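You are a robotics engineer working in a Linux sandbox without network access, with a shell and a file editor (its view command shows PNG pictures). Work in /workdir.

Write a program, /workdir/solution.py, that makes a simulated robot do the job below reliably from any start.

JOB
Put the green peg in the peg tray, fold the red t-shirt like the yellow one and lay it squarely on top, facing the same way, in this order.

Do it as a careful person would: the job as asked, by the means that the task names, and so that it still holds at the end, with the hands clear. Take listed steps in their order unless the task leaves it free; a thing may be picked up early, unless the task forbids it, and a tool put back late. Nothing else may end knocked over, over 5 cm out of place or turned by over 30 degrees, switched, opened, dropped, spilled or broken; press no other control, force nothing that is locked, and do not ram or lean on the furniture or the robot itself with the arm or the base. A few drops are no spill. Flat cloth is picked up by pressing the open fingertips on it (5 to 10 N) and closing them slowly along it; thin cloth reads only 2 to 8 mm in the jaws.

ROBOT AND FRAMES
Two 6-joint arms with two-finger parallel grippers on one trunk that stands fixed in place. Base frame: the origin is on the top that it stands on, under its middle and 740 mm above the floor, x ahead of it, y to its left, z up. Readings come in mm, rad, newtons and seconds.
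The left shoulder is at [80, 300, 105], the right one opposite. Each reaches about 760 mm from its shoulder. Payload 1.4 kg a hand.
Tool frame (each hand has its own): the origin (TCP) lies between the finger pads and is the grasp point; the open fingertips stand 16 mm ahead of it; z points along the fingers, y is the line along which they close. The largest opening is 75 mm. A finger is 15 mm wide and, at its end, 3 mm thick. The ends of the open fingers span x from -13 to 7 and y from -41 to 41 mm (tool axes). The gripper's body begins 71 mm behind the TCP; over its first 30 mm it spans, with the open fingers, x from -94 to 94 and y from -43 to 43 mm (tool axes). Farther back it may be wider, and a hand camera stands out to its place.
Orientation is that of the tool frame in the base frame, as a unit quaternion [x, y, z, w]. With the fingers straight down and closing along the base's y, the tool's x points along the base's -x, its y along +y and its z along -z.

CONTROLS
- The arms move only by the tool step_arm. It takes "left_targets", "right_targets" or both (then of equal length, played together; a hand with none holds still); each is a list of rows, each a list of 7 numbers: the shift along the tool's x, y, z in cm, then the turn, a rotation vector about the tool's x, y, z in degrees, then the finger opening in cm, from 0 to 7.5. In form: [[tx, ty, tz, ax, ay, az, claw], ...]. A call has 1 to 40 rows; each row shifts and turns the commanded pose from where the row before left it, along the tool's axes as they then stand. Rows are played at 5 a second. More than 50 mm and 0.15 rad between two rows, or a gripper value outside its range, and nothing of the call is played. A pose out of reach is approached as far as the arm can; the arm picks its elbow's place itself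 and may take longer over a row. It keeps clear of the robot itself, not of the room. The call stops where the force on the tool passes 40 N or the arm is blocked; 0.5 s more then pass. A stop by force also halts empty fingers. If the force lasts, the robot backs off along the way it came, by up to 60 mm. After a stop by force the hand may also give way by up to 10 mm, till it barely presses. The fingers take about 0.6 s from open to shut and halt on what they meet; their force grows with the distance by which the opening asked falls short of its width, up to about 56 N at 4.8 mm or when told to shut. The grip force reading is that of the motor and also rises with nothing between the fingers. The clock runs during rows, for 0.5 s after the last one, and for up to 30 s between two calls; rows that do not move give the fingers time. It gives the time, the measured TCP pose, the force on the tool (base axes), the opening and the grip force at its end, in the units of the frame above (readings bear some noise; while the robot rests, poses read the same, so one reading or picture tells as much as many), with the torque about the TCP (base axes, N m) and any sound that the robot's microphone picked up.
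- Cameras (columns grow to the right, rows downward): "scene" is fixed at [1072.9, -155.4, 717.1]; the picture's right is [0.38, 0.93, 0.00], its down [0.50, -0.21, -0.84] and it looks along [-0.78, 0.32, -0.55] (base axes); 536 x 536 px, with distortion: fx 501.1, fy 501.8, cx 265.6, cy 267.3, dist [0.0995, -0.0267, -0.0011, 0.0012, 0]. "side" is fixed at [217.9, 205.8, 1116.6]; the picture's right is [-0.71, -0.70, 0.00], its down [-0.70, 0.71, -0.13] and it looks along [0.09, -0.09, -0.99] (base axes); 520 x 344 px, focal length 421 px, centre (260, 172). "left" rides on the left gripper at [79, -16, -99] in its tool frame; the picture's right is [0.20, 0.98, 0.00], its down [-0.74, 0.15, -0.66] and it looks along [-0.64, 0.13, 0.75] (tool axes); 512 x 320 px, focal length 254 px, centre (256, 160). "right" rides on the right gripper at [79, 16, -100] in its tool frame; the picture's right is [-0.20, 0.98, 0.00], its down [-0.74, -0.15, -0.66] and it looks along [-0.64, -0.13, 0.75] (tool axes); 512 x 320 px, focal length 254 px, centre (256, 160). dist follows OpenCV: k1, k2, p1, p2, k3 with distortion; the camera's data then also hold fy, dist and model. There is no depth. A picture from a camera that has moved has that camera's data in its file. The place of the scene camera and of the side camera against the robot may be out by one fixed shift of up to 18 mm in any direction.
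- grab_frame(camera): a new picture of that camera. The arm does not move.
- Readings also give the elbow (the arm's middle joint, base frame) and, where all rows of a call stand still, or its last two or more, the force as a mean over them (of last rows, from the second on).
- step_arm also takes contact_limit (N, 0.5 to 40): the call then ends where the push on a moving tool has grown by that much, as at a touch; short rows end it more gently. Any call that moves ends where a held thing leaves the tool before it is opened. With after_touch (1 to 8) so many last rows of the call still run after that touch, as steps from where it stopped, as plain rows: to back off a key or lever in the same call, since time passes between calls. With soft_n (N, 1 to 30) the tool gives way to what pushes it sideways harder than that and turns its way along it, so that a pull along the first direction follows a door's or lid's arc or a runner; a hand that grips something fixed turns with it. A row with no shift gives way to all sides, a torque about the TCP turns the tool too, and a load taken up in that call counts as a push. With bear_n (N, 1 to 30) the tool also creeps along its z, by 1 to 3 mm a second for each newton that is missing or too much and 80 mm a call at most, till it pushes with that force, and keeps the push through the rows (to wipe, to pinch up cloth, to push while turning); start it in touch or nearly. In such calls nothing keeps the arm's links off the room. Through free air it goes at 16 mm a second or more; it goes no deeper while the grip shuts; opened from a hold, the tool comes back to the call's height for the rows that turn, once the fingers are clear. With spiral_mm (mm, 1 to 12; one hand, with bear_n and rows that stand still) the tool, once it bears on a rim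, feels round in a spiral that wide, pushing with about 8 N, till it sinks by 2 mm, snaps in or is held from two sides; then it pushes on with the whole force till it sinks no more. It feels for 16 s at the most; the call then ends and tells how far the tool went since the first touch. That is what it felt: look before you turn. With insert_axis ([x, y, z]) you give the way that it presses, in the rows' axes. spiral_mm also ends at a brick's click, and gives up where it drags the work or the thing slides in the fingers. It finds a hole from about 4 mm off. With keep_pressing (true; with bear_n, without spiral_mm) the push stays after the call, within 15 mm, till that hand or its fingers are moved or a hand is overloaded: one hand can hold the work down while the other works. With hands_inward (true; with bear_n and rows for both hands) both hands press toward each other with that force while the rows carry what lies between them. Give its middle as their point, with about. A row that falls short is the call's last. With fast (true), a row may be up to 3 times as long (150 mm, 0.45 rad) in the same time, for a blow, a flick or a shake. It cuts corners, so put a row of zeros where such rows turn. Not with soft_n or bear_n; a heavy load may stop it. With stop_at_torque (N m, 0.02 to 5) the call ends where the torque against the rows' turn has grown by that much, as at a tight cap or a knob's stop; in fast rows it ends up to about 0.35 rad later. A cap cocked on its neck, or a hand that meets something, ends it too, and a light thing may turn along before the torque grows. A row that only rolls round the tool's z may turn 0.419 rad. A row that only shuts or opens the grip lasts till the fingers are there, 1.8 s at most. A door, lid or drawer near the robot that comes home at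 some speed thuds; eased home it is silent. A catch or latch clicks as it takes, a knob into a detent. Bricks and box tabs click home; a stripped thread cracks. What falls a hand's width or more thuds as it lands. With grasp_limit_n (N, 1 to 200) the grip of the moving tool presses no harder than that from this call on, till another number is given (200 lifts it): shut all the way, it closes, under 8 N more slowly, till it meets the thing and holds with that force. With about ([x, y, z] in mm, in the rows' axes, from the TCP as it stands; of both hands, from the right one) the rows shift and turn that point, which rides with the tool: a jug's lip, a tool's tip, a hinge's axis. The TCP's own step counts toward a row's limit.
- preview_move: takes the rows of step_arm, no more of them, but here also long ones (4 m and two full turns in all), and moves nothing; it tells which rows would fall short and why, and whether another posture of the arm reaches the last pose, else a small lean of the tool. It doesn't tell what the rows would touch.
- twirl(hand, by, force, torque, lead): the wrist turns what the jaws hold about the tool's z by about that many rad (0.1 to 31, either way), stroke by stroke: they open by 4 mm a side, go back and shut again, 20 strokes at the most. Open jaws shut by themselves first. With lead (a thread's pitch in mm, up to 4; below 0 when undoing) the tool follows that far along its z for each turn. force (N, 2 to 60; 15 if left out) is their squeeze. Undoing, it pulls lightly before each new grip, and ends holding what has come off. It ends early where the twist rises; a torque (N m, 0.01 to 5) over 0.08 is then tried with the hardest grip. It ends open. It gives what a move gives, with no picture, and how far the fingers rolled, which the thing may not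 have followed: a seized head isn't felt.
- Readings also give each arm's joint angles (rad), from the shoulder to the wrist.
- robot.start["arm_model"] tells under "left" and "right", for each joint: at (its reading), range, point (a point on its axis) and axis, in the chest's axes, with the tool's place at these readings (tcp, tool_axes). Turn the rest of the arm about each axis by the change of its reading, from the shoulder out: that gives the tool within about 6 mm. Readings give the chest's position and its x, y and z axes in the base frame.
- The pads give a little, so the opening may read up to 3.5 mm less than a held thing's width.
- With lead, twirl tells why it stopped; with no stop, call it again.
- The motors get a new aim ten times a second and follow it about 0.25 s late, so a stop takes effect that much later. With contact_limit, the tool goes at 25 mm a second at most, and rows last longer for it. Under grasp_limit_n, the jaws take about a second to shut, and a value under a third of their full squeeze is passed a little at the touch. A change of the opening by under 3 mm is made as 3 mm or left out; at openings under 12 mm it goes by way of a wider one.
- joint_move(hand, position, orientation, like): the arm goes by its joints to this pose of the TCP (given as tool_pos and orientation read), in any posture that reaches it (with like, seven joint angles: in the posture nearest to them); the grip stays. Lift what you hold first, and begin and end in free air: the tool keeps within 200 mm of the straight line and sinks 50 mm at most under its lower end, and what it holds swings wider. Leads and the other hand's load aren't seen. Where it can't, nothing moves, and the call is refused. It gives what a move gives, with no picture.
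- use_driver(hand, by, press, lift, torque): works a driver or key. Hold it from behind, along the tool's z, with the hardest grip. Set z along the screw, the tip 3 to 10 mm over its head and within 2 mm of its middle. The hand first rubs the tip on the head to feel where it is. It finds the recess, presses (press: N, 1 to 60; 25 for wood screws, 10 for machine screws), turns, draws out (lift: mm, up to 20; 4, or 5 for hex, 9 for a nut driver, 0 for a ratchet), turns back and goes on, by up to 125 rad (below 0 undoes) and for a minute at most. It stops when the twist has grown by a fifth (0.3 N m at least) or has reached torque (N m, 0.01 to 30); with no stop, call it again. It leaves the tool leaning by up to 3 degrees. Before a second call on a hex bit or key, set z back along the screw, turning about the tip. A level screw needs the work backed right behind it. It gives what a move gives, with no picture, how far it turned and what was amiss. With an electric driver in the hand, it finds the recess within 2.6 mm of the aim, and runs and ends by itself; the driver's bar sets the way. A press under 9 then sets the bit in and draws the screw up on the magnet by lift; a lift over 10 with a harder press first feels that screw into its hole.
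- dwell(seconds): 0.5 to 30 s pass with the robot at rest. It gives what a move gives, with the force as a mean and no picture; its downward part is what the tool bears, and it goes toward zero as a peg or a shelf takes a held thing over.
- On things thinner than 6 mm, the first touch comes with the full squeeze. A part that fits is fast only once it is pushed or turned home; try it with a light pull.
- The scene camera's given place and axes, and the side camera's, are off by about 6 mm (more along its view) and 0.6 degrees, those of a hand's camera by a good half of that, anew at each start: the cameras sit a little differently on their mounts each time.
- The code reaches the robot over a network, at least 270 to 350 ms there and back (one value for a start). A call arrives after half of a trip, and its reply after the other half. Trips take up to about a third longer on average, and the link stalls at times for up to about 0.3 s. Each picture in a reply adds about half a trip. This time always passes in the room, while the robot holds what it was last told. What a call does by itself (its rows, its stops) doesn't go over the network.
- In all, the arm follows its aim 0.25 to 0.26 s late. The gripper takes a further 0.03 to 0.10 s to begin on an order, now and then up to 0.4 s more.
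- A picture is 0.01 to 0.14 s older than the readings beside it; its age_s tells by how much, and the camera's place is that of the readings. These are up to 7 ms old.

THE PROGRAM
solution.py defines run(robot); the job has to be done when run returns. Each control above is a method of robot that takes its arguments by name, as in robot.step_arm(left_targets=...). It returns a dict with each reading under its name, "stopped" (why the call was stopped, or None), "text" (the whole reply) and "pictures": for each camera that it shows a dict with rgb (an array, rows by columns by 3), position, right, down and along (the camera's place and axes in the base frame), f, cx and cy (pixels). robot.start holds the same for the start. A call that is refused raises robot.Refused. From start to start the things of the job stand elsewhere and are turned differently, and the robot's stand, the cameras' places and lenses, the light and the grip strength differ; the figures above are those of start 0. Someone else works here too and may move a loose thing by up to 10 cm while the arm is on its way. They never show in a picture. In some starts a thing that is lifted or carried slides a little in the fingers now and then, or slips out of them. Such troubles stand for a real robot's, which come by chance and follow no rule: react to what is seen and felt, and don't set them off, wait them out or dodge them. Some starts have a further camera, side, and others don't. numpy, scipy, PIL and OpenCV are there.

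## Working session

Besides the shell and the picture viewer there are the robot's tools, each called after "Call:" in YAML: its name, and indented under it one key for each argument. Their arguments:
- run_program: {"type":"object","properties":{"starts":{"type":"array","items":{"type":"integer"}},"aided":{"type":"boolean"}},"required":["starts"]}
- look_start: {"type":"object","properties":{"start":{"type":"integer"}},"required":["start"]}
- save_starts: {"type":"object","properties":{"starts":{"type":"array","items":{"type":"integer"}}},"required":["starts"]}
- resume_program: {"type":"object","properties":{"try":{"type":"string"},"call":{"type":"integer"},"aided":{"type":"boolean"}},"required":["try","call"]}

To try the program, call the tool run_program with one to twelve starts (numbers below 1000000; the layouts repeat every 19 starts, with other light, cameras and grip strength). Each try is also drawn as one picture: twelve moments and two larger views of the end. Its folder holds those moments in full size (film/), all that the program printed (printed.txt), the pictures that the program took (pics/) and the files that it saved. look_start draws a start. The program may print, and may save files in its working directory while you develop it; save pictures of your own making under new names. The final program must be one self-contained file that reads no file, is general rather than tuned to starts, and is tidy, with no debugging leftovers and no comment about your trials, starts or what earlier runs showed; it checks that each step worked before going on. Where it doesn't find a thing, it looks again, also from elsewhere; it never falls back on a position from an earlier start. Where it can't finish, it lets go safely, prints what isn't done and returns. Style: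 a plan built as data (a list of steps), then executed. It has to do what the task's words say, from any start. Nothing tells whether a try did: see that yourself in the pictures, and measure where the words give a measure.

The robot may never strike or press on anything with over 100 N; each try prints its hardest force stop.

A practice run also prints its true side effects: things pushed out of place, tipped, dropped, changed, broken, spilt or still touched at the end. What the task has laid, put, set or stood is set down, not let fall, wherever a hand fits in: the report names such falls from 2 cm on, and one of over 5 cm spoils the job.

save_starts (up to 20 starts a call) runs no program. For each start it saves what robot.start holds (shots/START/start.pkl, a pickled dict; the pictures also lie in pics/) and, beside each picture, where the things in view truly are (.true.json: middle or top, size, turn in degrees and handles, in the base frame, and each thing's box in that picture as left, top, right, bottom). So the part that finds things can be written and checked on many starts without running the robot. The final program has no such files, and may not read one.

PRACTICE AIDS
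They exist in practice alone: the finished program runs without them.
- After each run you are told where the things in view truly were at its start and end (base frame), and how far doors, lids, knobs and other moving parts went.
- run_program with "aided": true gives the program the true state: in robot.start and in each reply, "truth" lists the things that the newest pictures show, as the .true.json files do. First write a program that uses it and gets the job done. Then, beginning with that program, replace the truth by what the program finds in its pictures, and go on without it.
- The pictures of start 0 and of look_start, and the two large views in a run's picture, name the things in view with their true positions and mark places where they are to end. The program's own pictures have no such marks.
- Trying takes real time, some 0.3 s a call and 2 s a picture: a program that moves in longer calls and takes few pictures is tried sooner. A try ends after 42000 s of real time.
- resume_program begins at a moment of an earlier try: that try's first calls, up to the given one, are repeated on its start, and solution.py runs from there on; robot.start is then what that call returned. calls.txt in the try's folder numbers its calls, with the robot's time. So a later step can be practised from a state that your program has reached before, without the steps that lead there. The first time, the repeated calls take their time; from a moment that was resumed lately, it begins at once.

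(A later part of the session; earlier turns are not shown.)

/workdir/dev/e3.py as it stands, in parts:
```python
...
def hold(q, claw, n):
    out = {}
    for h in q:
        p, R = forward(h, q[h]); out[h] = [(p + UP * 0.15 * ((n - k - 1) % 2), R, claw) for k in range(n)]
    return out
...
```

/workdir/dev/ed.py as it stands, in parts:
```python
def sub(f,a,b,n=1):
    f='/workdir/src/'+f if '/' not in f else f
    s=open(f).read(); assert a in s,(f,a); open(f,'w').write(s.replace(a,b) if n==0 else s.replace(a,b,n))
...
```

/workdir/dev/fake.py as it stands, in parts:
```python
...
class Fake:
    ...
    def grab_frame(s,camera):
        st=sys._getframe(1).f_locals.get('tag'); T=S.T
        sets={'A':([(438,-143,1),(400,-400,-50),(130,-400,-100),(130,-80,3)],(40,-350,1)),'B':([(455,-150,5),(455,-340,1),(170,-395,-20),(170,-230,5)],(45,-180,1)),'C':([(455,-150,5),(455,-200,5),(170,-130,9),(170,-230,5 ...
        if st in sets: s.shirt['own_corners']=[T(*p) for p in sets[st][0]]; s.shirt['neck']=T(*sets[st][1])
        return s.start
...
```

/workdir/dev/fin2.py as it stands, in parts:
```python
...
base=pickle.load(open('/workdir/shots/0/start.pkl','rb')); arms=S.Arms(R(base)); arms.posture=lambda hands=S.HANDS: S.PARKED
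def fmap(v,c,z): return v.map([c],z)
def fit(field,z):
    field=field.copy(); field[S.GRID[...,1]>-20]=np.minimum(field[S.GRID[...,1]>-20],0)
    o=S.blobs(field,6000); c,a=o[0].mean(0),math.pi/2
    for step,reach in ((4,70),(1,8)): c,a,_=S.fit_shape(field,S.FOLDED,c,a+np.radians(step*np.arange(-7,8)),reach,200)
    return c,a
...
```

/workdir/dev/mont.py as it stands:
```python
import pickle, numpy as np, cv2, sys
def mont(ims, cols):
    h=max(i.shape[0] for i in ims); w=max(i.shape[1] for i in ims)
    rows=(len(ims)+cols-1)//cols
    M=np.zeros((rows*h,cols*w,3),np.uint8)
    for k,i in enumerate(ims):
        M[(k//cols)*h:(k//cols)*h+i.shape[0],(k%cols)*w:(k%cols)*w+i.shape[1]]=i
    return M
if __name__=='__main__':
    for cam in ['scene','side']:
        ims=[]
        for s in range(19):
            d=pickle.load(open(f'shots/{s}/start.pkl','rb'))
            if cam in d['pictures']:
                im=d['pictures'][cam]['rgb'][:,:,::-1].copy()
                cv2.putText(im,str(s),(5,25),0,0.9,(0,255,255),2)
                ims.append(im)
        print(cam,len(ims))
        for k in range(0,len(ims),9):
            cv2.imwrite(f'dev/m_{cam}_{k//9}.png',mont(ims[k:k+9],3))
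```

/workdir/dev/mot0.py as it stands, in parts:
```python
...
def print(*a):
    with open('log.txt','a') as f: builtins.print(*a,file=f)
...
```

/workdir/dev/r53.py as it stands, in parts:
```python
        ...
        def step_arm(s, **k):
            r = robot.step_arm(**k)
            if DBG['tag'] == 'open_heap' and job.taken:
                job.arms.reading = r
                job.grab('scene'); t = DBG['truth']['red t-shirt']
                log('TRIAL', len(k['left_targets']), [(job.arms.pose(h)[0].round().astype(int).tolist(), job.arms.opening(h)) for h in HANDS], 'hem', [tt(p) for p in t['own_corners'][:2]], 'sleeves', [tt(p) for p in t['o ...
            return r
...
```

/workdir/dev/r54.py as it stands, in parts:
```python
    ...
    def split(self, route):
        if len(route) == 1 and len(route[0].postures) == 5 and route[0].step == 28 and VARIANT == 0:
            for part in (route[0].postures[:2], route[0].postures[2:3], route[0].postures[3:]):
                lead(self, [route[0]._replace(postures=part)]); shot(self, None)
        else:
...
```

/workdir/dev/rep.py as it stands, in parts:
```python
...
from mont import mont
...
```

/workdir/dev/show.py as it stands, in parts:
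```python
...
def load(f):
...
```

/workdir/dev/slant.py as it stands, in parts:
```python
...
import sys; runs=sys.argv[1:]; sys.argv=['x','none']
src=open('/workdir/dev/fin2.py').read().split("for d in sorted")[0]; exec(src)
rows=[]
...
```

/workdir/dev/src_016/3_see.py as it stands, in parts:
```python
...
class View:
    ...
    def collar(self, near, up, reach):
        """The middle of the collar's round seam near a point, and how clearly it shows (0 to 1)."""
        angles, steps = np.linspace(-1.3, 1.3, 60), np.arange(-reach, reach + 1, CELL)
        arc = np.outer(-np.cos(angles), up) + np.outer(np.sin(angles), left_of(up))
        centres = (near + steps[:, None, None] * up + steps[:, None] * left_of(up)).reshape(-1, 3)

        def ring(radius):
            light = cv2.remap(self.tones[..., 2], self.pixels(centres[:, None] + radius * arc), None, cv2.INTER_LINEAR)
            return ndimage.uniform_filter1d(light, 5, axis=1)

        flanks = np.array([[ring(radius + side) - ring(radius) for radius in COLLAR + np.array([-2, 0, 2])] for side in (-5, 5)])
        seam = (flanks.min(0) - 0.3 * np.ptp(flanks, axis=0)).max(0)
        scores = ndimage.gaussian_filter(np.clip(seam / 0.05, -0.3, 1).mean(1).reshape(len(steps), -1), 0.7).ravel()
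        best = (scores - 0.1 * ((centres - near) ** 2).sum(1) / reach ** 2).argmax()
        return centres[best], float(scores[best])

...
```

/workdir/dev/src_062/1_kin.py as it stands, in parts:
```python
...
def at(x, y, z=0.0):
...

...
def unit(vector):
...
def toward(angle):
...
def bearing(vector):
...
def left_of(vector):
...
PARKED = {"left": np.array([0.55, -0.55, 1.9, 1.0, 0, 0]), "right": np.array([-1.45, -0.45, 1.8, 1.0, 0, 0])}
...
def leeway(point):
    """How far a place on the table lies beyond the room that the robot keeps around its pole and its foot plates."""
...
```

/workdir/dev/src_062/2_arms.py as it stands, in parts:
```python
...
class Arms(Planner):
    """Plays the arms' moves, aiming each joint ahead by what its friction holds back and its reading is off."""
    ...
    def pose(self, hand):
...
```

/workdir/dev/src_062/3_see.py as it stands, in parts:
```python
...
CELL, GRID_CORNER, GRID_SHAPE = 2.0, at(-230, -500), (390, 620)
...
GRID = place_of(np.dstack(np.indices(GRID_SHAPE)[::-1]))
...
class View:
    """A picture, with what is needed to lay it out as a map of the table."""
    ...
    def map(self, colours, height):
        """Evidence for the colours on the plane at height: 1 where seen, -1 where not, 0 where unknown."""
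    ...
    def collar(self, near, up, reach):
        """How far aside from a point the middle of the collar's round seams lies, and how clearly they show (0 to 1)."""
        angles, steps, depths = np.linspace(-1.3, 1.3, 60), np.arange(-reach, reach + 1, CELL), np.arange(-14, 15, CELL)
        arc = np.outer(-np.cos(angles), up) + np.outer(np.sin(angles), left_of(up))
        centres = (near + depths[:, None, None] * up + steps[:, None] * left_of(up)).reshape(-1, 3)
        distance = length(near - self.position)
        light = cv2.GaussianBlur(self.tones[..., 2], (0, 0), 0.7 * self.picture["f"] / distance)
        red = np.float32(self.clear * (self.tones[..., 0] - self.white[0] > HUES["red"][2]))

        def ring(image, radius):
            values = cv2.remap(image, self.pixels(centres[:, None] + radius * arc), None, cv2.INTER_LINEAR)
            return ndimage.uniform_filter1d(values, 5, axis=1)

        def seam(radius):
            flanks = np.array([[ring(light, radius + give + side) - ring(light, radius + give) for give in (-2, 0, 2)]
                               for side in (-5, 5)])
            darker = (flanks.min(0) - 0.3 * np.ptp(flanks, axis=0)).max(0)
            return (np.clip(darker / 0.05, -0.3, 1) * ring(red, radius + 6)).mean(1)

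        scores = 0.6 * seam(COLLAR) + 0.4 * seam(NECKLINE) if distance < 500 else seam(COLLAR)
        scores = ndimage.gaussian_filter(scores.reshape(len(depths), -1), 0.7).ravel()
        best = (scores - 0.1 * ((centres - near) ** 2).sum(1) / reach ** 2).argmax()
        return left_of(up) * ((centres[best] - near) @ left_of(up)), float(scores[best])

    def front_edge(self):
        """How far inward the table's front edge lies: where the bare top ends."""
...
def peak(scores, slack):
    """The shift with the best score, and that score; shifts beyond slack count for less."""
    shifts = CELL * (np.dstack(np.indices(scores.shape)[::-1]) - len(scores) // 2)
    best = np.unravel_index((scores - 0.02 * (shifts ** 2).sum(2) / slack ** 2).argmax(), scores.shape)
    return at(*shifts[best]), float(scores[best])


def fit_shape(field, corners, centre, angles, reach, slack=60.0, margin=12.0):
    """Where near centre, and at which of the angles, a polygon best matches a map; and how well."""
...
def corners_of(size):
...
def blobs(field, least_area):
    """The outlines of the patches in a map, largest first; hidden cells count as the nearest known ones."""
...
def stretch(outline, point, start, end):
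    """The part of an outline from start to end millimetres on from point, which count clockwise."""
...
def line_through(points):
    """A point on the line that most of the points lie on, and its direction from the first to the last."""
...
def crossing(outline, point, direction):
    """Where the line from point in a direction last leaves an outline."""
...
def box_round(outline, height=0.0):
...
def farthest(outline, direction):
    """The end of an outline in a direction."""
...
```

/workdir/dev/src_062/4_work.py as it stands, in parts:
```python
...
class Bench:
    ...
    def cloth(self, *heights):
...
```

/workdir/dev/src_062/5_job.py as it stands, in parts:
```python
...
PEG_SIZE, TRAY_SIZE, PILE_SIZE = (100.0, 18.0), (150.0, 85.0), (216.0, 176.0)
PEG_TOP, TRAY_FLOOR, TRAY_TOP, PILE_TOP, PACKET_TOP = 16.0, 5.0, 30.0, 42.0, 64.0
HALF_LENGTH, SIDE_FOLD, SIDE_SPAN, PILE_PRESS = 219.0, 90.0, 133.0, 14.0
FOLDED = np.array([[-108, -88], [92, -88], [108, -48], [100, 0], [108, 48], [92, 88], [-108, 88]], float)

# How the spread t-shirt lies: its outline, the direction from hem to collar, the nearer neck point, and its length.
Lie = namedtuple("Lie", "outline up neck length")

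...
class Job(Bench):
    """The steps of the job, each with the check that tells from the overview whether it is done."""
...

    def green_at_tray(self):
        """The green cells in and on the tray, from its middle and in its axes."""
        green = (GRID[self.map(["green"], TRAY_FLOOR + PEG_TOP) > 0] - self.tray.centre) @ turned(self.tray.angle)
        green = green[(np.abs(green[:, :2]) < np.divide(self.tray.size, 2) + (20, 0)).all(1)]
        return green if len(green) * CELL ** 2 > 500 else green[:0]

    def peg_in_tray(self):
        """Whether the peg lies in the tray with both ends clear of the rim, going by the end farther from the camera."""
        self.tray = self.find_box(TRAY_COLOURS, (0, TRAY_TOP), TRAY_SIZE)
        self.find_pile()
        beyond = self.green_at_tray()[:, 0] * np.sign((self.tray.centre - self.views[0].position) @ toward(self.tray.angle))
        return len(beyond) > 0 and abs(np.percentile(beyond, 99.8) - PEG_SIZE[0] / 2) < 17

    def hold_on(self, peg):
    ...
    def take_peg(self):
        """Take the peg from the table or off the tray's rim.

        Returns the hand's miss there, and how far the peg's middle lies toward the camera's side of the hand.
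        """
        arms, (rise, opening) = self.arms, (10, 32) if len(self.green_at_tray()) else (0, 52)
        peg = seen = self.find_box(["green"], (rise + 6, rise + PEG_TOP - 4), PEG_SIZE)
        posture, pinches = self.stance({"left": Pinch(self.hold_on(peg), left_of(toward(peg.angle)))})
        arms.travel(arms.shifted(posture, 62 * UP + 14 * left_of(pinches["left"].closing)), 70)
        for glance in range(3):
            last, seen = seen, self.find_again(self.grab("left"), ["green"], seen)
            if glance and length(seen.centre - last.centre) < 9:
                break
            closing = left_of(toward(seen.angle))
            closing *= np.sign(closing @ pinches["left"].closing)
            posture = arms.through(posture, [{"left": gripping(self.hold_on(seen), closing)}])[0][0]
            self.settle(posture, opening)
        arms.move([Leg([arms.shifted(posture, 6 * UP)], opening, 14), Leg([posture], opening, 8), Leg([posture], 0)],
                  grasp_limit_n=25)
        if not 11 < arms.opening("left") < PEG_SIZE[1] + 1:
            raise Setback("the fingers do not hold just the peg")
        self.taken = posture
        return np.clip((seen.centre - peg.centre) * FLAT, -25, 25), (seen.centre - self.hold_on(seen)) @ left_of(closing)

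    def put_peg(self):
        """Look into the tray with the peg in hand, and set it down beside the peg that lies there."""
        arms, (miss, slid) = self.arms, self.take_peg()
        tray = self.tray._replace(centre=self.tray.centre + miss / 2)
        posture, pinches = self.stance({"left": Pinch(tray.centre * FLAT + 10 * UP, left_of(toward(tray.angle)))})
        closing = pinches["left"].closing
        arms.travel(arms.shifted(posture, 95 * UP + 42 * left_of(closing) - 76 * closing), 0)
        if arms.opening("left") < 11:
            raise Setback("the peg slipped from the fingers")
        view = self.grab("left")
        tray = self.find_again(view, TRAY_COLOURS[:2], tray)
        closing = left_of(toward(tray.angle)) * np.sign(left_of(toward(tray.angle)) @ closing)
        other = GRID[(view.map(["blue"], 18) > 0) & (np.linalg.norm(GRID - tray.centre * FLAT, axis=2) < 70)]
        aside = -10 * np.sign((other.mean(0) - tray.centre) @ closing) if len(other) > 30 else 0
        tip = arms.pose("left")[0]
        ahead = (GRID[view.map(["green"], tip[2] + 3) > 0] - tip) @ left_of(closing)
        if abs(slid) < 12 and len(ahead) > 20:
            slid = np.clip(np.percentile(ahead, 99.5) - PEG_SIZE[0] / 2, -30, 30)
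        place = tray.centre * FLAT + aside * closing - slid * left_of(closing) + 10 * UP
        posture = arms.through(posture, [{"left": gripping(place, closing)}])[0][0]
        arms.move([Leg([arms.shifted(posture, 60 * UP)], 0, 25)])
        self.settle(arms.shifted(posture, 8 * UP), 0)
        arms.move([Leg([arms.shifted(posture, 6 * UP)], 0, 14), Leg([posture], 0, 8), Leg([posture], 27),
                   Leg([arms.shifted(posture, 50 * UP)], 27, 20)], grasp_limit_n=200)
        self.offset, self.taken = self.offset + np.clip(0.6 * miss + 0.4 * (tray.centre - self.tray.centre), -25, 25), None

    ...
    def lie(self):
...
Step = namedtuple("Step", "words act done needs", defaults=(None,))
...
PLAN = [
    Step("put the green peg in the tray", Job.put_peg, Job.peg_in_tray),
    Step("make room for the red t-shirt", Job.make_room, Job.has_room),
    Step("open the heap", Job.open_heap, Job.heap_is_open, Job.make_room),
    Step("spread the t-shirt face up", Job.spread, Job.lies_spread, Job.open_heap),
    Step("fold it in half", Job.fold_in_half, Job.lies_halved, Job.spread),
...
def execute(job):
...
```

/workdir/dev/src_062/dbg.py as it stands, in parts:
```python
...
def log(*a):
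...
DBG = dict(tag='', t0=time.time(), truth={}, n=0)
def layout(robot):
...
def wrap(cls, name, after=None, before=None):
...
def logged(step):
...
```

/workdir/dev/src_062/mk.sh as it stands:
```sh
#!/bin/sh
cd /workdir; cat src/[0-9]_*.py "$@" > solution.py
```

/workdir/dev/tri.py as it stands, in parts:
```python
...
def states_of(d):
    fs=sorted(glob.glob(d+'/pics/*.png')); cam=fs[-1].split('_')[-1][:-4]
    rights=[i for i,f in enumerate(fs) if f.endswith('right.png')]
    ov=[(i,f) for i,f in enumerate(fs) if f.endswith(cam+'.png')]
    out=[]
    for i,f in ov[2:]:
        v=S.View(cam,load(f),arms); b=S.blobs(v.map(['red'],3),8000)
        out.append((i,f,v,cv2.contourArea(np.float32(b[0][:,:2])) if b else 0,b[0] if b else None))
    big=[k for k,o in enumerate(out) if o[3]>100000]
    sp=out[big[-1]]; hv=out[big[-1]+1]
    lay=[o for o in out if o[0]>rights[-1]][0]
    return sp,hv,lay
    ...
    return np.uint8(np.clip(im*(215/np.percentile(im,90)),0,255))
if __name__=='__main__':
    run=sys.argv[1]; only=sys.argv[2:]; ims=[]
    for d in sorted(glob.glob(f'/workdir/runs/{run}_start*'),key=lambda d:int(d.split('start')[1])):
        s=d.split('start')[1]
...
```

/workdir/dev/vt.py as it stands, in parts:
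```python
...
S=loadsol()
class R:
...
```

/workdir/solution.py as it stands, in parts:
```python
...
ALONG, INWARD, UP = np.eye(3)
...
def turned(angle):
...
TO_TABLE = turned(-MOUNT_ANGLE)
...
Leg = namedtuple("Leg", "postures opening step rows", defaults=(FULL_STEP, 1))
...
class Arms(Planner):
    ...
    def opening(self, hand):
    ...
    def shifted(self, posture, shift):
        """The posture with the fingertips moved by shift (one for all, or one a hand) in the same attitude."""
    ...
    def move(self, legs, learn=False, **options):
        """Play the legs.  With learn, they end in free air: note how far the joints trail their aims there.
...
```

View /workdir/dev/o0.png

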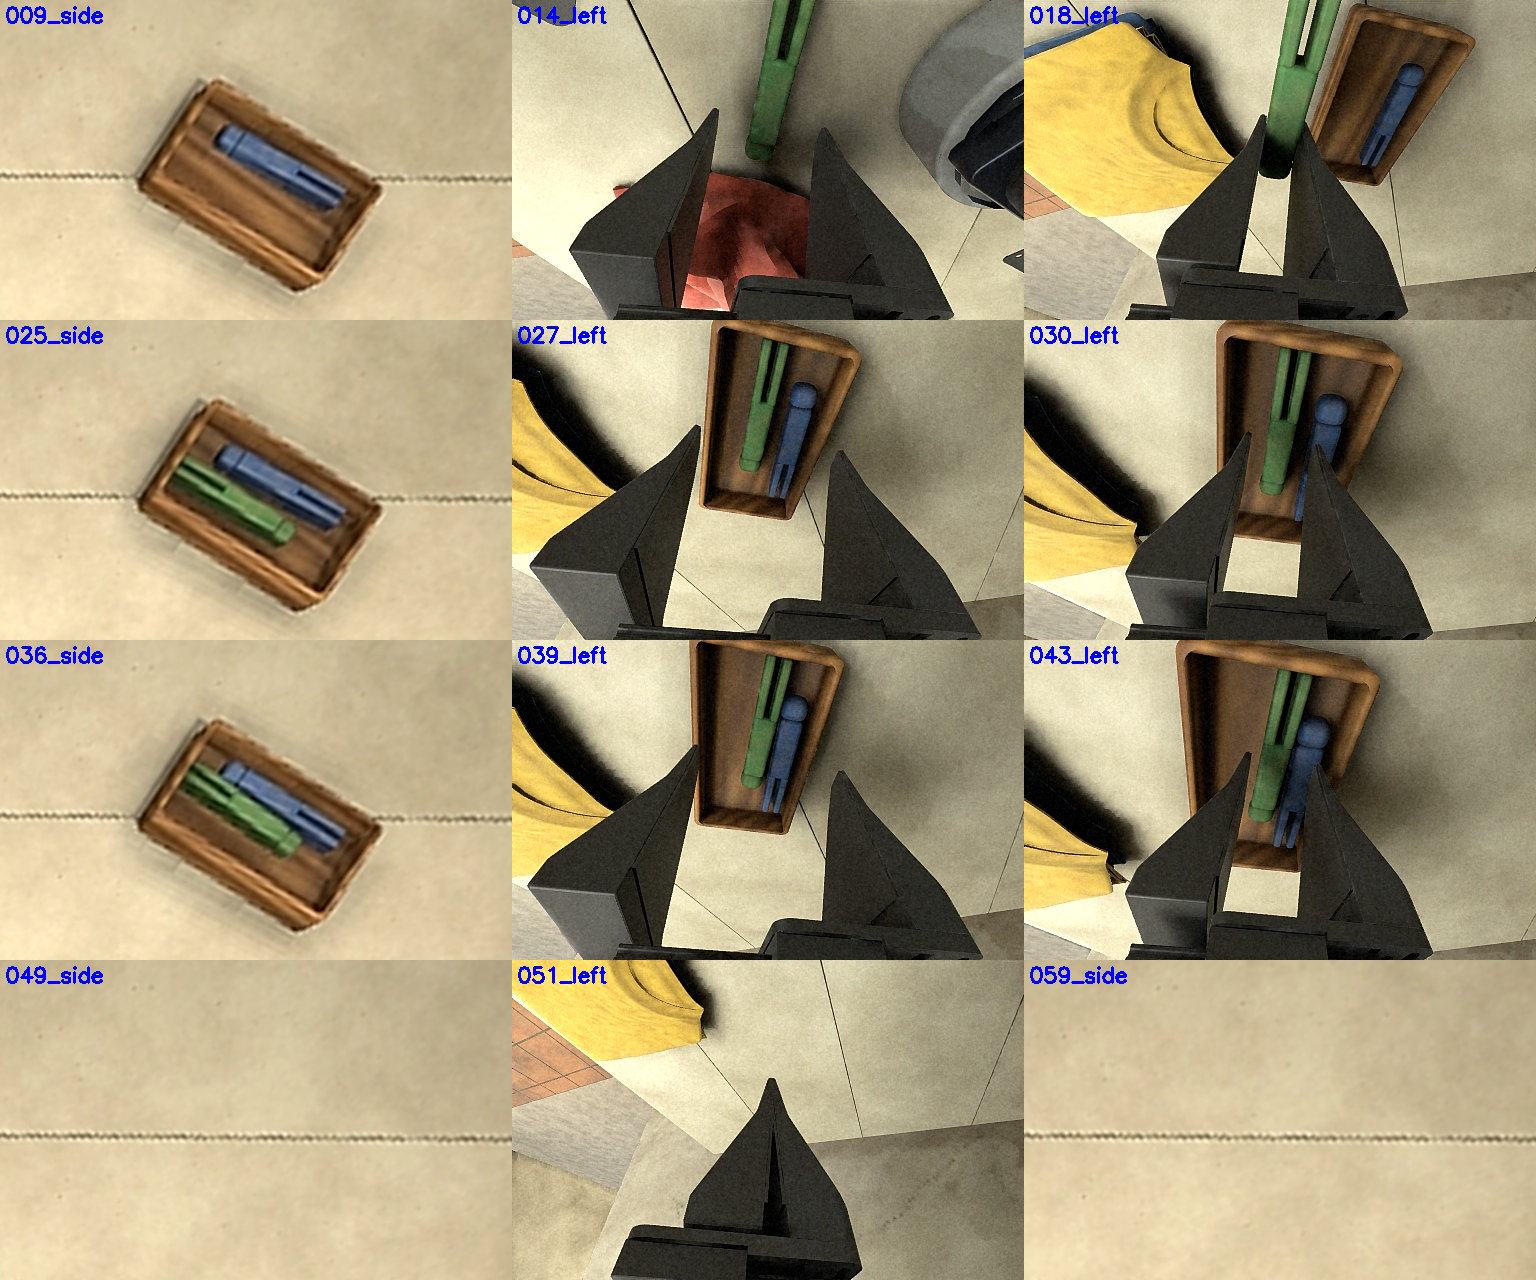

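```bash
cd /workdir; cat > dev/halfstats.py <<'EOF'
import sys; runs=sys.argv[1:]; sys.argv=['x','none']
exec(open('/workdir/dev/tri.py').read().split("if __name__")[0])
exec(open('/workdir/dev/fin2.py').read().split("for d in sorted")[0].split("def fmap",1)[1].join(["def fmap",""]))
import json
class J(S.Job):
    def __init__(s,v): s.views=[v]; s.edge=v.front_edge(); s.offset=np.zeros(3)
def collar2(v,near,up):
    best=None
    for dd in range(-28,29,2):
        src=S.View.collar
        a,c=COL(v,near+dd*up,up,40)
        if best is None or c>best[0]: best=(c,dd,a)
    return best
import inspect,textwrap
code=textwrap.dedent(inspect.getsource(S.View.collar)).replace('np.arange(-14, 15, CELL)','np.arange(-30, 31, CELL)').replace('return left_of(up) * ((centres[best] - near) @ left_of(up)),','return centres[best],').replace('- 0.1 * (','- 0.02 * (')
ns=dict(vars(S)); exec(code,ns); COL=ns['collar']
rows=[]
for run in runs:
  for d in sorted(glob.glob(f'/workdir/runs/{run}_start*'),key=lambda d:int(d.split('start')[1])):
    s=d.split('start')[1]
    if s in ('588','576','580','583'): continue
    sp,hv,lay=states_of(d)
    L=J(sp[2]).lie(); j=J(hv[2]); o=j.cloth(8); x0=np.percentile(o[:,0],3)
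    fold,side=S.line_through(S.stretch(o,S.crossing(o,S.at(x0+100,j.edge+130),-S.ALONG),-100,60)); up=-S.left_of(side)
    c,cl=COL(hv[2],fold+side*((S.at(0,j.edge+125)-fold)@side)+212*up+8*S.UP,up,50)
    tip=S.farthest(o[np.abs((o-c)@side+48)<28],up-0.25*side)
    ends=[((o[np.abs((o-c)@side-k)<6]-fold)@up).max() for k in (-90,0,90)]
    fs=sorted(glob.glob(d+'/pics/*.png')); cam=fs[-1].split('_')[-1][:-4]
    hand=max(i for i,f in enumerate(fs) if f.endswith('right.png'))
    pre=S.View(cam,load([f for f in fs[:hand] if f.endswith(cam+'.png')][-1]),arms); pc,pa=fit(fmap(pre,'yellow',39),39)
    u=S.toward(pa); ol=S.blobs(fmap(lay[2],'red',52)*(S.GRID[...,1]<0),8000)[0]; x,y=(ol-pc)@S.left_of(u),(ol-pc)@u
    B=-np.median(y[(abs(x)<60)&(y<0)])-108; T=np.median(y[(abs(x)<60)&(y>0)])-108
    n=int(os.path.basename(hv[1])[:3])-int(os.path.basename(sp[1])[:3])
    r=[L.length,math.degrees(S.bearing(L.up)),math.degrees(S.bearing(up)),(c-fold)@up,(tip-fold)@up,*ends,B,T,j.edge,n]; rows.append([int(s)]+r)
    print(s,'L%-2d'%(int(s)%19),'spread len %3.0f up %+3.0f | halved up %+3.0f collar %3.0f tip %3.0f ends %3.0f %3.0f %3.0f | B %+3.0f T %+3.0f edge %4.0f gap %d'%tuple(r),'cl %.2f'%cl,flush=True)
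a=np.array(rows); np.save('/workdir/dev/halfstats.npy',a); np.set_printoptions(precision=2,suppress=True,linewidth=200)
print('mean',a.mean(0)[1:]); print('sd',a.std(0)[1:]); print('corr with collar',np.corrcoef(a.T)[4][1:]); print('corr with B',np.corrcoef(a.T)[9][1:])
EOF
timeout 400 python3 dev/halfstats.py 057 062 063 065; grep -n "def leeway" -A12 src/1_kin.py
```

```text
587 L17 spread len 427 up -10 | halved up  +2 collar 216 tip 226 ends 211 217 204 | B  +4 T  +8 edge -375 gap 14 cl 0.52
589 L0  spread len 432 up -15 | halved up  -1 collar 214 tip 222 ends 209 217 201 | B  +0 T  +3 edge -379 gap 15 cl 0.56
590 L1  spread len 430 up  -8 | halved up  +2 collar 214 tip 223 ends 206 212 205 | B  -9 T  +6 edge -383 gap 15 cl 0.67
591 L2  spread len 411 up -10 | halved up  +1 collar 218 tip 225 ends 208 218 209 | B  +2 T  +9 edge -393 gap 13 cl 0.54
592 L3  spread len 428 up  -9 | halved up  -1 collar 204 tip 217 ends 212 211 205 | B  +1 T  -1 edge -345 gap 15 cl 0.41
593 L4  spread len 425 up -11 | halved up  -0 collar 218 tip 222 ends 206 214 199 | B  +2 T +10 edge -333 gap 15 cl 0.49
594 L5  spread len 427 up -14 | halved up  -0 collar 218 tip 228 ends 211 218 204 | B  +6 T  +4 edge -343 gap 13 cl 0.70
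595 L6  spread len 427 up -12 | halved up  -1 collar 216 tip 224 ends 211 213 203 | B  +7 T  -1 edge -331 gap 13 cl 0.46
596 L7  spread len 440 up -11 | halved up  -1 collar 206 tip 219 ends 214 215 209 | B  -1 T  +4 edge -387 gap 15 cl 0.55
597 L8  spread len 424 up -12 | halved up  -2 collar 212 tip 219 ends 204 209 206 | B  -3 T  +2 edge -329 gap 15 cl 0.44
598 L9  spread len 423 up -10 | halved up  -2 collar 218 tip 225 ends 214 216 195 | B  +2 T  +7 edge -375 gap 13 cl 0.35
599 L10 spread len 423 up -14 | halved up  -1 collar 224 tip 223 ends 208 212 201 | B  +7 T  -1 edge -393 gap 13 cl 0.39
600 L11 spread len 426 up -14 | halved up  -3 collar 212 tip 221 ends 211 217 211 | B  -8 T +10 edge -341 gap 13 cl 0.32
601 L12 spread len 433 up -11 | halved up  -0 collar 206 tip 217 ends 208 210 204 | B  -3 T  +7 edge -389 gap 13 cl 0.68
602 L13 spread len 436 up  -9 | halved up  +0 collar 210 tip 222 ends 215 212 206 | B  +6 T  -4 edge -321 gap 13 cl 0.68
603 L14 spread len 438 up -12 | halved up  -5 collar 212 tip 226 ends 212 213 206 | B +15 T  -2 edge -389 gap 15 cl 0.61
604 L15 spread len 430 up -14 | halved up  +0 collar 202 tip 216 ends 216 214 206 | B  -1 T  +5 edge -383 gap 14 cl 0.51
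605 L16 spread len 430 up -13 | halved up  -0 collar 212 tip 221 ends 206 212 204 | B  +2 T  +9 edge -375 gap 15 cl 0.59
606 L17 spread len 406 up -10 | halved up  -1 collar 216 tip 224 ends 207 215 205 | B  -4 T +10 edge -393 gap 12 cl 0.47
607 L18 spread len 435 up  -6 | halved up  +3 collar 218 tip 225 ends 209 217 210 | B  +1 T  +5 edge -371 gap 15 cl 0.45
608 L0  spread len 430 up -19 | halved up  -3 collar 214 tip 231 ends 215 223 194 | B  -2 T  +9 edge -393 gap 13 cl 0.62
609 L1  spread len 425 up -14 | halved up  -4 collar 214 tip 227 ends 215 212 195 | B  +2 T  +5 edge -403 gap 14 cl 0.67
610 L2  spread len 437 up -13 | halved up  -0 collar 212 tip 221 ends 212 216 214 | B -12 T +14 edge -393 gap 13 cl 0.26
611 L3  spread len 409 up -12 | halved up  -1 collar 210 tip 222 ends 211 213 204 | B  +8 T  +1 edge -317 gap 15 cl 0.57
612 L4  spread len 424 up -18 | halved up  -2 collar 222 tip 230 ends 215 220 208 | B  +8 T  +1 edge -325 gap 13 cl 0.64
613 L5  spread len 428 up -15 | halved up  -3 collar 202 tip 221 ends 210 208 212 | B  +2 T  -4 edge -323 gap 13 cl 0.69
614 L6  spread len 426 up -12 | halved up  -1 collar 212 tip 220 ends 208 211 198 | B +11 T  -5 edge -331 gap 14 cl 0.29
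615 L7  spread len 423 up -13 | halved up  -1 collar 206 tip 216 ends 211 212 203 | B  +1 T  -0 edge -381 gap 14 cl 0.63
616 L8  spread len 423 up -13 | halved up  -1 collar 210 tip 221 ends 206 215 204 | B  +9 T  -4 edge -339 gap 15 cl 0.50
617 L9  spread len 434 up -11 | halved up  +0 collar 210 tip 223 ends 210 210 204 | B  +0 T  -4 edge -383 gap 13 cl 0.75
618 L10 spread len 428 up -12 | halved up  +1 collar 208 tip 221 ends 210 210 207 | B  +0 T  +1 edge -381 gap 15 cl 0.52
619 L11 spread len 428 up -15 | halved up  -4 collar 208 tip 216 ends 214 214 206 | B  -1 T  +5 edge -331 gap 15 cl 0.30
620 L12 spread len 432 up -14 | halved up  -0 collar 216 tip 226 ends 212 219 211 | B +13 T  +1 edge -377 gap 15 cl 0.45
621 L13 spread len 407 up -10 | halved up  -3 collar 210 tip 220 ends 215 220 214 | B  +7 T  -2 edge -331 gap 13 cl 0.49
622 L14 spread len 436 up -13 | halved up  -2 collar 200 tip 212 ends 212 217 218 | B -10 T +12 edge -375 gap 12 cl 0.68
623 L15 spread len 429 up -14 | halved up  -1 collar 210 tip 219 ends 207 208 204 | B  +0 T  +5 edge -371 gap 14 cl 0.50
624 L16 spread len 419 up  -9 | halved up  +1 collar 226 tip 231 ends 213 223 217 | B +20 T  +7 edge -387 gap 15 cl 0.42
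625 L17 spread len 406 up -19 | halved up  +1 collar 208 tip 223 ends 206 213 204 | B  -2 T  -1 edge -389 gap 13 cl 0.80
626 L18 spread len 435 up  -9 | halved up  -1 collar 212 tip 223 ends 210 214 205 | B  +9 T  +1 edge -383 gap 15 cl 0.48
627 L0  spread len 426 up -14 | halved up  -1 collar 222 tip 230 ends 214 220 205 | B  +3 T +11 edge -403 gap 13 cl 0.67
628 L1  spread len 434 up -16 | halved up  -1 collar 206 tip 218 ends 214 217 210 | B -16 T +15 edge -367 gap 14 cl 0.61
629 L2  spread len 400 up -14 | halved up  -1 collar 212 tip 225 ends 209 215 204 | B  +3 T  +6 edge -385 gap 15 cl 0.82
630 L3  spread len 432 up -13 | halved up  -2 collar 206 tip 219 ends 216 218 213 | B  -5 T  +9 edge -325 gap 15 cl 0.52
631 L4  spread len 430 up -15 | halved up  -1 collar 208 tip 220 ends 211 213 201 | B +14 T  -8 edge -323 gap 15 cl 0.29
632 L5  spread len 431 up -15 | halved up  +1 collar 212 tip 225 ends 210 217 209 | B  +5 T  +4 edge -341 gap 15 cl 0.62
633 L6  spread len 428 up -15 | halved up  -2 collar 222 tip 233 ends 217 224 200 | B  +7 T +11 edge -347 gap 15 cl 0.56
634 L7  spread len 431 up -10 | halved up  -1 collar 212 tip 222 ends 207 211 206 | B  +9 T  -8 edge -379 gap 15 cl 0.68
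mean [ 426.49  -12.61   -0.92  212.26  222.54  210.83  214.81  205.64    2.31    3.64 -364.06   14.04]
sd [ 8.77  2.67  1.59  5.79  4.29  3.3   3.83  5.24  7.02  5.64 26.75  0.99]
corr with collar [-0.21  0.09  0.19  1.    0.82 -0.04  0.49 -0.21  0.43  0.18 -0.16 -0.02]
corr with B [-0.14  0.13 -0.06  0.43  0.47  0.04  0.13 -0.15  1.   -0.58  0.18  0.3 ]
77:def leeway(point):
78-    """How far a place on the table lies beyond the room that the robot keeps around its pole and its foot plates."""
79-    ahead, aside, _ = TO_TABLE.T @ point
80-    return min(math.hypot(ahead, aside) - 120, math.hypot(ahead - 60, max(0, abs(abs(aside) - 300) - 65)) - 88)
81-
82-
83-def chain(hand, joints):
84-    """Fingertip places, tool axes and covering balls for rows of (pan, shoulder, elbow, pitch, yaw, roll)."""
85-    pan, lift, bend, pitch, yaw, roll = np.atleast_2d(joints).T[:, :, None]
86-    out, side = np.cos(pan) * ALONG + np.sin(pan) * INWARD, np.cos(pan) * INWARD - np.sin(pan) * ALONG
87-
88-    def ray(angle):
89-        return np.sin(angle) * out + np.cos(angle) * UP
```

```bash
cd /workdir; cat > dev/t56.py <<'EOF'
import sys,os,pickle,json; sys.path.insert(0,'/workdir/dev')
from rep import *
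from scipy.spatial.transform import Rotation
base=pickle.load(open('/workdir/shots/0/start.pkl','rb'))
p0=base['pictures']['left']; R0=Rotation.from_quat(base['left_orientation']).as_matrix()
C0=R0.T@np.column_stack([p0[n] for n in ('right','down','along')]); c0=R0.T@(np.array(p0['position'])-base['left_tool_pos'])
def handview(f,opening):
    p=load(f); Rt=np.column_stack([p[n] for n in ('right','down','along')])@C0.T
    r=dict(base); r['left_orientation']=Rotation.from_matrix(Rt).as_quat(); r['left_tool_pos']=np.array(p['position'])-Rt@c0; r['left_opening']=opening
    a=S.Arms(R(r)); own=a.posture
    a.posture=lambda hands=S.HANDS:{h:(own([h])[h] if h=='left' else S.PARKED[h]) for h in hands}
    return S.View('left',p,a),a
if __name__=='__main__':
    d='runs/065_start625/pics/'
    arms=S.Arms(R(base)); arms.posture=lambda hands=S.HANDS: S.PARKED
    v=S.View('side',load(d+'009_side.png'),arms); b=S.box_round(S.blobs(np.minimum(v.map(['green'],6),v.map(['green'],12)),500)[0],12); print('overview',b,S.leeway(b.centre))
    for n,o in (('012',70),('014',52)):
        v,a=handview(d+n+'_left.png',o); c,an,sc=S.fit_shape(v.map(['green'],12),S.corners_of(S.PEG_SIZE),b.centre,b.angle+np.radians(np.arange(-12,13,2)),50,25)
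        print(n,'tip',a.pose('left')[0].round(),'seen',c,round(math.degrees(an)),round(sc,2),'leeway',[round(S.leeway(c+k*S.toward(an))) for k in range(-36,37,12)])
    for d in sorted(glob.glob('runs/06[235]_start*')+glob.glob('runs/05[67]_start*')):
        fs=sorted(glob.glob(d+'/pics/*.png')); ls=[f for f in fs if f.endswith('left.png')]
        for f in ls[2:12]:
            v,a=handview(f,16); tip,ax=a.pose('left')
            if 85<tip[2]<125 and tip[0]>400:
                cl=S.unit(ax[:,1]*S.FLAT); m=v.map(['green'],tip[2]+3); x=(S.GRID[m>0]-tip)@S.left_of(cl)
                if len(x)>20:
                    k=(S.GRID[(m!=0)&(np.abs((S.GRID-tip)@cl)<4)]-tip)@S.left_of(cl)
                    print(d[5:],os.path.basename(f),'green %4.0f..%4.0f  known %4.0f..%4.0f'%(*np.percentile(x,(0.5,99.5)),k[k>-90].min(),k.max())); break
EOF
timeout 300 python3 dev/t56.py
```

```text
overview Box(centre=array([ -25.02931595, -120.60415649,   12.        ]), angle=-0.41295415284348547, size=(100.81307983398438, 18.24393081665039)) 3.1739794782660766
012 tip [ -49. -130.   66.] seen [ -46. -122.   12.] -22 0.87 leeway [15, 12, 11, 10, 11, 13, 16]
014 tip [ -25. -129.   32.] seen [ -42. -124.   12.] -22 0.9 leeway [14, 12, 11, 11, 12, 14, 18]
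056_start0 020_left.png green  -14..  70  known  -11..  70
056_start1 020_left.png green  -55..  19  known  -17..  67
056_start10 020_left.png green  -40..  35  known  -21..  81
056_start13 019_left.png green  -19..  69  known  -15..  68
056_start16 020_left.png green  -54..  15  known  -14..  69
056_start2 020_left.png green  -19..  69  known  -19..  69
056_start3 019_left.png green  -30..  15  known  -21..  68
056_start7 020_left.png green  -33..  69  known  -19..  69
057_start587 020_left.png green  -23..  33  known  -16..  69
057_start588 019_left.png green  -50..  51  known  -18..  69
057_start589 020_left.png green  -41..  54  known  -17..  70
057_start590 019_left.png green  -30..  56  known  -14..  68
057_start591 020_left.png green  -51..  54  known  -20..  69
057_start592 019_left.png green  -51..  54  known  -18..  68
057_start593 018_left.png green  -42..  50  known  -15..  70
057_start594 019_left.png green -176..  49  known  -17..  68
057_start595 020_left.png green  -60..  55  known  -15..  71
057_start596 020_left.png green  -49..  47  known  -15..  69
057_start597 019_left.png green  -44..  62  known  -15..  68
057_start598 019_left.png green  -63..  58  known  -17..  73
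062_start599 025_left.png green  -55..  49  known  -20..  84
062_start600 020_left.png green  -44..  56  known  -17..  70
062_start601 020_left.png green  -41..  54  known  -15..  71
062_start602 019_left.png green  -30..  47  known  -15..  69
062_start603 020_left.png green  -55..  54  known  -15..  69
062_start604 020_left.png green  -39..  54  known  -17..  69
062_start605 020_left.png green -206..  55  known  -20..  69
062_start606 019_left.png green  -39..  69  known  -17..  68
062_start607 019_left.png green  -29..  47  known  -18..  68
062_start608 020_left.png green  -20..  55  known  -21..  70
062_start609 043_left.png green  -55..  55  known  -19..  67
062_start610 019_left.png green  -45..  50  known  -18..  69
063_start611 019_left.png green  -47..  55  known  -19..  68
063_start612 019_left.png green  -34..  58  known  -17..  69
063_start613 019_left.png green  -46..  55  known  -20..  67
063_start614 020_left.png green  -59..  54  known  -18..  70
063_start615 020_left.png green  -50..  54  known  -21..  68
063_start616 019_left.png green  -25..  68  known  -19..  69
063_start617 019_left.png green -269..  55  known  -17..  73
063_start618 020_left.png green -127..  59  known  -21..  81
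063_start619 020_left.png green  -37..  53  known  -17..  69
063_start620 019_left.png green  -55..  50  known  -16..  70
063_start621 019_left.png green  -31..  52  known  -17..  68
063_start622 030_left.png green  -60..  53  known  -12..  68
065_start623 020_left.png green  -24..  52  known  -16..  69
065_start624 018_left.png green  -56..  50  known  -14..  68
065_start625 018_left.png green  -24..  69  known  -17..  69
065_start626 019_left.png green  -39..  53  known  -18..  69
065_start627 020_left.png green  -35..  54  known  -15..  70
065_start628 020_left.png green  -49..  51  known  -15..  67
065_start629 020_left.png green  -54..  51  known  -16..  68
065_start630 018_left.png green  -31..  52  known  -18..  68
065_start631 019_left.png green  -51..  53  known  -16..  69
065_start632 019_left.png green  -32..  54  known  -15..  67
065_start633 020_left.png green  -45..  56  known  -19..  71
065_start634 020_left.png green  -53..  53  known  -13..  69
```

```bash
cd /workdir; python3 - <<'EOF'
import numpy as np
a=np.load('dev/halfstats.npy'); s,L,u1,u2,col,tip,e0,e1,e2,B,T,edge,n=a.T
off=(T-B)/2
for name,x in (('shoulders-tip',(e0+e2)/2-tip),('mean-tip',(e0+e1+e2)/3-tip),('far-tip',e2-tip),('collar-tip',col-tip),('tip',tip),('edge',edge),('mid-tip',e1-tip)):
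    print(name,'corr %.2f slope %.2f'%(np.corrcoef(x,off)[0,1],np.polyfit(x,off,1)[0]))
print('off',off.mean(),off.std(),'len',(216+B+T).mean(),(B+T).std())
EOF
```

```text
shoulders-tip corr 0.29 slope 0.28
mean-tip corr 0.34 slope 0.40
far-tip corr 0.26 slope 0.19
collar-tip corr -0.01 slope -0.01
tip corr -0.24 slope -0.31
edge corr -0.28 slope -0.06
mid-tip corr 0.43 slope 0.65
off 0.6645619300073926 5.636380190750443 len 221.95538323152354 5.920075873534283
```

```bash
cd /workdir; cat > dev/r55.py <<'EOF'
def run(robot):
    def show(tag):
        r = robot.grab_frame(camera='left'); r = robot.grab_frame(camera='scene')
        print(tag, r['left_tool_pos'], r['left_opening'], r['left_finger_force'], r['left_wrist_force'], [(t['name'], t.get('centre')) for t in r['truth'] if 'peg' in t['name'] and 'centre' in t])
    print(robot.start['text'][:600])
    show('gripped')
    robot.step_arm(left_targets=[[0, 0, -0.1, 0, 0, 0, 2.7]] * 3); show('27')
    robot.step_arm(left_targets=[[0, 0, -1.5, 0, 0, 0, 2.7]] * 4); show('lifted')
EOF
cp dev/r55.py solution.py
```

```text
(no output)
```

Call:
resume_program:
  try: "065_start625"
  call: 34
  aided: true

```text
start 625: the program crashed; ended at 73 s after 2 calls; force stops 0; side effects: wj peg blue was pushed out of place; picture: runs/066_start625/film.png
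truly, at the start (base frame, mm): green peg middle [59.0, -107.0, 8.0], turned -159.0 degrees; peg tray top [349.0, 372.0, 5.0], turned 13.0 degrees; red t-shirt middle [205.0, -17.0, 26.0], its own corners (two of the hem, then the upper outer ends) [[191.0, -5.0, 1.0], [202.0, -70.0, 1.0], [210.0, -112.0, 5.0], [169.0, 75.0, 1.0]], the middle of its top edge [164.0, -125.0, 1.0], 24% lying open; peg tray middle [349.0, 372.0, 15.0], turned 13.0 degrees; blue peg middle [349.0, 394.0, 13.0], turned 16.0 degrees; folded yellow t-shirt middle [477.0, 170.0, 31.0], turned 39.0 degrees; folded blue t-shirt middle [479.0, 170.0, 10.0], turned 36.0 degrees
truly, at the end (base frame, mm): green peg middle [334.0, 358.0, 13.0], turned -168.0 degrees; peg tray top [349.0, 372.0, 5.0], turned 13.0 degrees; red t-shirt middle [205.0, -17.0, 26.0], its own corners (two of the hem, then the upper outer ends) [[191.0, -5.0, 1.0], [202.0, -70.0, 1.0], [210.0, -112.0, 5.0], [169.0, 75.0, 1.0]], the middle of its top edge [164.0, -124.0, 1.0], 24% lying open; peg tray middle [349.0, 372.0, 15.0], turned 13.0 degrees; blue peg middle [351.0, 386.0, 14.0], turned 6.0 degrees; folded yellow t-shirt middle [477.0, 170.0, 31.0], turned 39.0 degrees; folded blue t-shirt middle [479.0, 170.0, 10.0], turned 36.0 degrees
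clock: 71.5
left_tool_pos: [324.0, 370.6, 27.6]
left_orientation: [-0.108, 0.994, -0.01, 0.024]
left_wrist_force: [0.3, -1.0, 2.8]
left_ft_torque: [-0.03, 0.07, 0.03]
left_opening: 0.0
left_finger_force: 21.0
left_joint angles: [-0.269, 0.201, 0.0, 1.993, 0.904, 1.543, -0.052]
left_elbow: [129.8, 319.0, 364.0]
right_tool_pos: [274.6, -458.8, 252.0]
right_orientation: [0.302, 0.876, -0.105, 0.362]
right_wrist_force: [-0.9, 1.5, -2.5]
right_ft_torque: [-0.05, 0.09, -0.01]
right_opening: 75.0
right_finger_force: 0.0
right_joint angles: [-0.658, -0.45, 0.0, 1.801, 1.019, 1.541, 0.017]
right_elbow:
Traceback (most recent call last):
  File "solution.py", line 6, in run
    show('gripped')
    ~~~~^^^^^^^^^^^
  File "solution.py", line 4, in show
    print(tag, r['left_tool_pos'], r['left_opening'], r['left_finger_force'], r['left_wrist_force'], [(t['name'], t.get('centre')) for t in r['truth'] if 'peg' in t['name'] and 'centre' in t])
               ~^^^^^^^^^^^^^^^^^
KeyError: 'left_tool_pos'
```

```bash
cd /workdir; cat dev/ed.py; cat dev/r48.py; cat > dev/e40.py <<'EOF'
import sys; sys.path.insert(0,'/workdir/dev')
from ed import sub
f='/workdir/src/5_job.py'
sub(f,'''    def green_at_tray(self):
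        """The green cells in and on the tray, from its middle and in its axes."""
        green = (GRID[self.map(["green"], TRAY_FLOOR + PEG_TOP) > 0] - self.tray.centre) @ turned(self.tray.angle)
''','''    def green_at_tray(self, height=TRAY_FLOOR + PEG_TOP):
        """The green cells in and on the tray, from its middle and in its axes."""
        green = (GRID[self.map(["green"], height) > 0] - self.tray.centre) @ turned(self.tray.angle)
''')
sub(f,'''        """Whether the peg lies in the tray with both ends clear of the rim, going by the end farther from the camera."""
''','''        """Whether the peg lies in the tray, going by its end farther from the camera.

        Close to an end wall, it must also leave the rim uncovered.
        """
''')
sub(f,'''        return len(beyond) > 0 and abs(np.percentile(beyond, 99.8) - PEG_SIZE[0] / 2) < 17
''','''        covers_rim = (np.abs(self.green_at_tray(TRAY_TOP)[:, 0]) > TRAY_SIZE[0] / 2 - 2).sum() > 2
        return len(beyond) > 0 and abs(np.percentile(beyond, 99.8) - PEG_SIZE[0] / 2) < (17 if covers_rim else 25)
''')
sub(f,'''        if not 11 < arms.opening("left") < PEG_SIZE[1] + 1:
            raise''','''        if not 11 < arms.opening("left") < PEG_SIZE[1] + 1:
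            loose = arms.opening("left") + 8
            arms.move([Leg([posture], loose), Leg([arms.shifted(posture, 50 * UP)], loose, 20)])
            raise''')
sub(f,'''            slid = np.clip(np.percentile(ahead, 99.5) - PEG_SIZE[0] / 2, -30, 30)
''','''            end = np.percentile(ahead, 99.5)
            slid = np.clip(end - PEG_SIZE[0] / 2 + 9 * (end > HELD_IN_VIEW), -30, 30)
''')
sub(f,'''PEG_TOP, TRAY_FLOOR, TRAY_TOP, PILE_TOP, PACKET_TOP = 16.0, 5.0, 30.0, 42.0, 64.0
HALF_LENGTH, SIDE_FOLD, SIDE_SPAN, PILE_PRESS = 219.0,''','''PEG_TOP, TRAY_FLOOR, TRAY_TOP, PILE_TOP, PACKET_TOP = 16.0, 5.0, 30.0, 42.0, 64.0
HALF_LENGTH, SIDE_FOLD, SIDE_SPAN, PILE_PRESS = 221.0,''')
sub(f,'''
# How the spread t-shirt lies''','''
# How far from the fingertips the hand camera still shows the end of a thing that they hold.
HELD_IN_VIEW = 65.0

# How the spread t-shirt lies''')
EOF
python3 dev/e40.py && cat > dev/r56.py <<'EOF'
def run(robot):
    n = layout(robot); job = Job(robot)
    wrong = {0: 22, 1: -22, 2: 27, 3: -27, 4: 33, 5: -33, 7: 18, 9: -18, 11: 25, 13: -25}.get(n, 0)
    take = Job.take_peg
    def off(self):
        miss, slid = take(self)
        return (miss, slid) if self.goes or not wrong else (miss, slid + wrong)
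    Job.take_peg = off
    def seen(s, r):
        T = DBG['truth']; g, t = T['green peg'], T['peg tray']
        x = s.green_at_tray()[:, 0] * np.sign((s.tray.centre - s.views[0].position) @ toward(s.tray.angle))
        rim = s.green_at_tray(TRAY_TOP)[:, 0] * np.sign((s.tray.centre - s.views[0].position) @ toward(s.tray.angle))
        if len(x): log('TRIAL wrong', wrong, 'z', g['centre'][2], 'off', round((TO_TABLE @ (np.array(g['centre']) - t['centre'])) @ toward(s.tray.angle)), 'far', round(np.percentile(x, 99.8) - 50), 'rim', round(rim.min()), round(rim.max()), 'cells', (np.abs(rim) > 73).sum(), '->', r)
    wrap(Job, 'peg_in_tray', seen)
    PLAN[:] = [Step('peg', *logged(Step('peg', Job.put_peg, Job.peg_in_tray)))]
    execute(job)
EOF
src/mk.sh src/dbg.py dev/r56.py; python3 -c "import ast;ast.parse(open('solution.py').read())"
```

```text
def sub(f,a,b,n=1):
    f='/workdir/src/'+f if '/' not in f else f
    s=open(f).read(); assert a in s,(f,a); open(f,'w').write(s.replace(a,b) if n==0 else s.replace(a,b,n))
def block(f,start,end,new):
    """replace from start up to (not including) end"""
    f='/workdir/src/'+f if '/' not in f else f
    s=open(f).read(); i=s.index(start); j=s.index(end,i+1) if end else len(s); open(f,'w').write(s[:i]+new+s[j:])

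FORCE = {0: 36, 1: 36, 2: -36, 3: -36, 7: 36, 10: -36, 13: 36, 16: -36}
def note(job, r):
    t, p = DBG['truth']['peg tray'], DBG['truth']['green peg']
    F = turned(math.radians(t['yaw'])); b = (np.array(DBG['truth']['blue peg']['centre']) - t['centre']) @ F
    log('   NOTE peg', (np.array(p['centre']) - t['centre']) @ F * (1, -np.sign(b[1]), 1), 'blue', b, 'tray', t['centre'], 'offset', job.offset)
wrap(Job, 'green_at_tray', note)
def run(robot):
    f = FORCE.get(layout(robot))
    if f and robot.start['truth'][0]['centre'] != 0 and not DBG.get('plain'):
        inner = Job.hold_on
        Job.hold_on = lambda s, peg: inner(s, peg) if s.goes else peg.centre - 8 * UP + f * toward(peg.angle) * np.sign(toward(peg.angle) @ (peg.centre - FOOT['left']))
    del PLAN[1:]
    execute(Job(robot))
```

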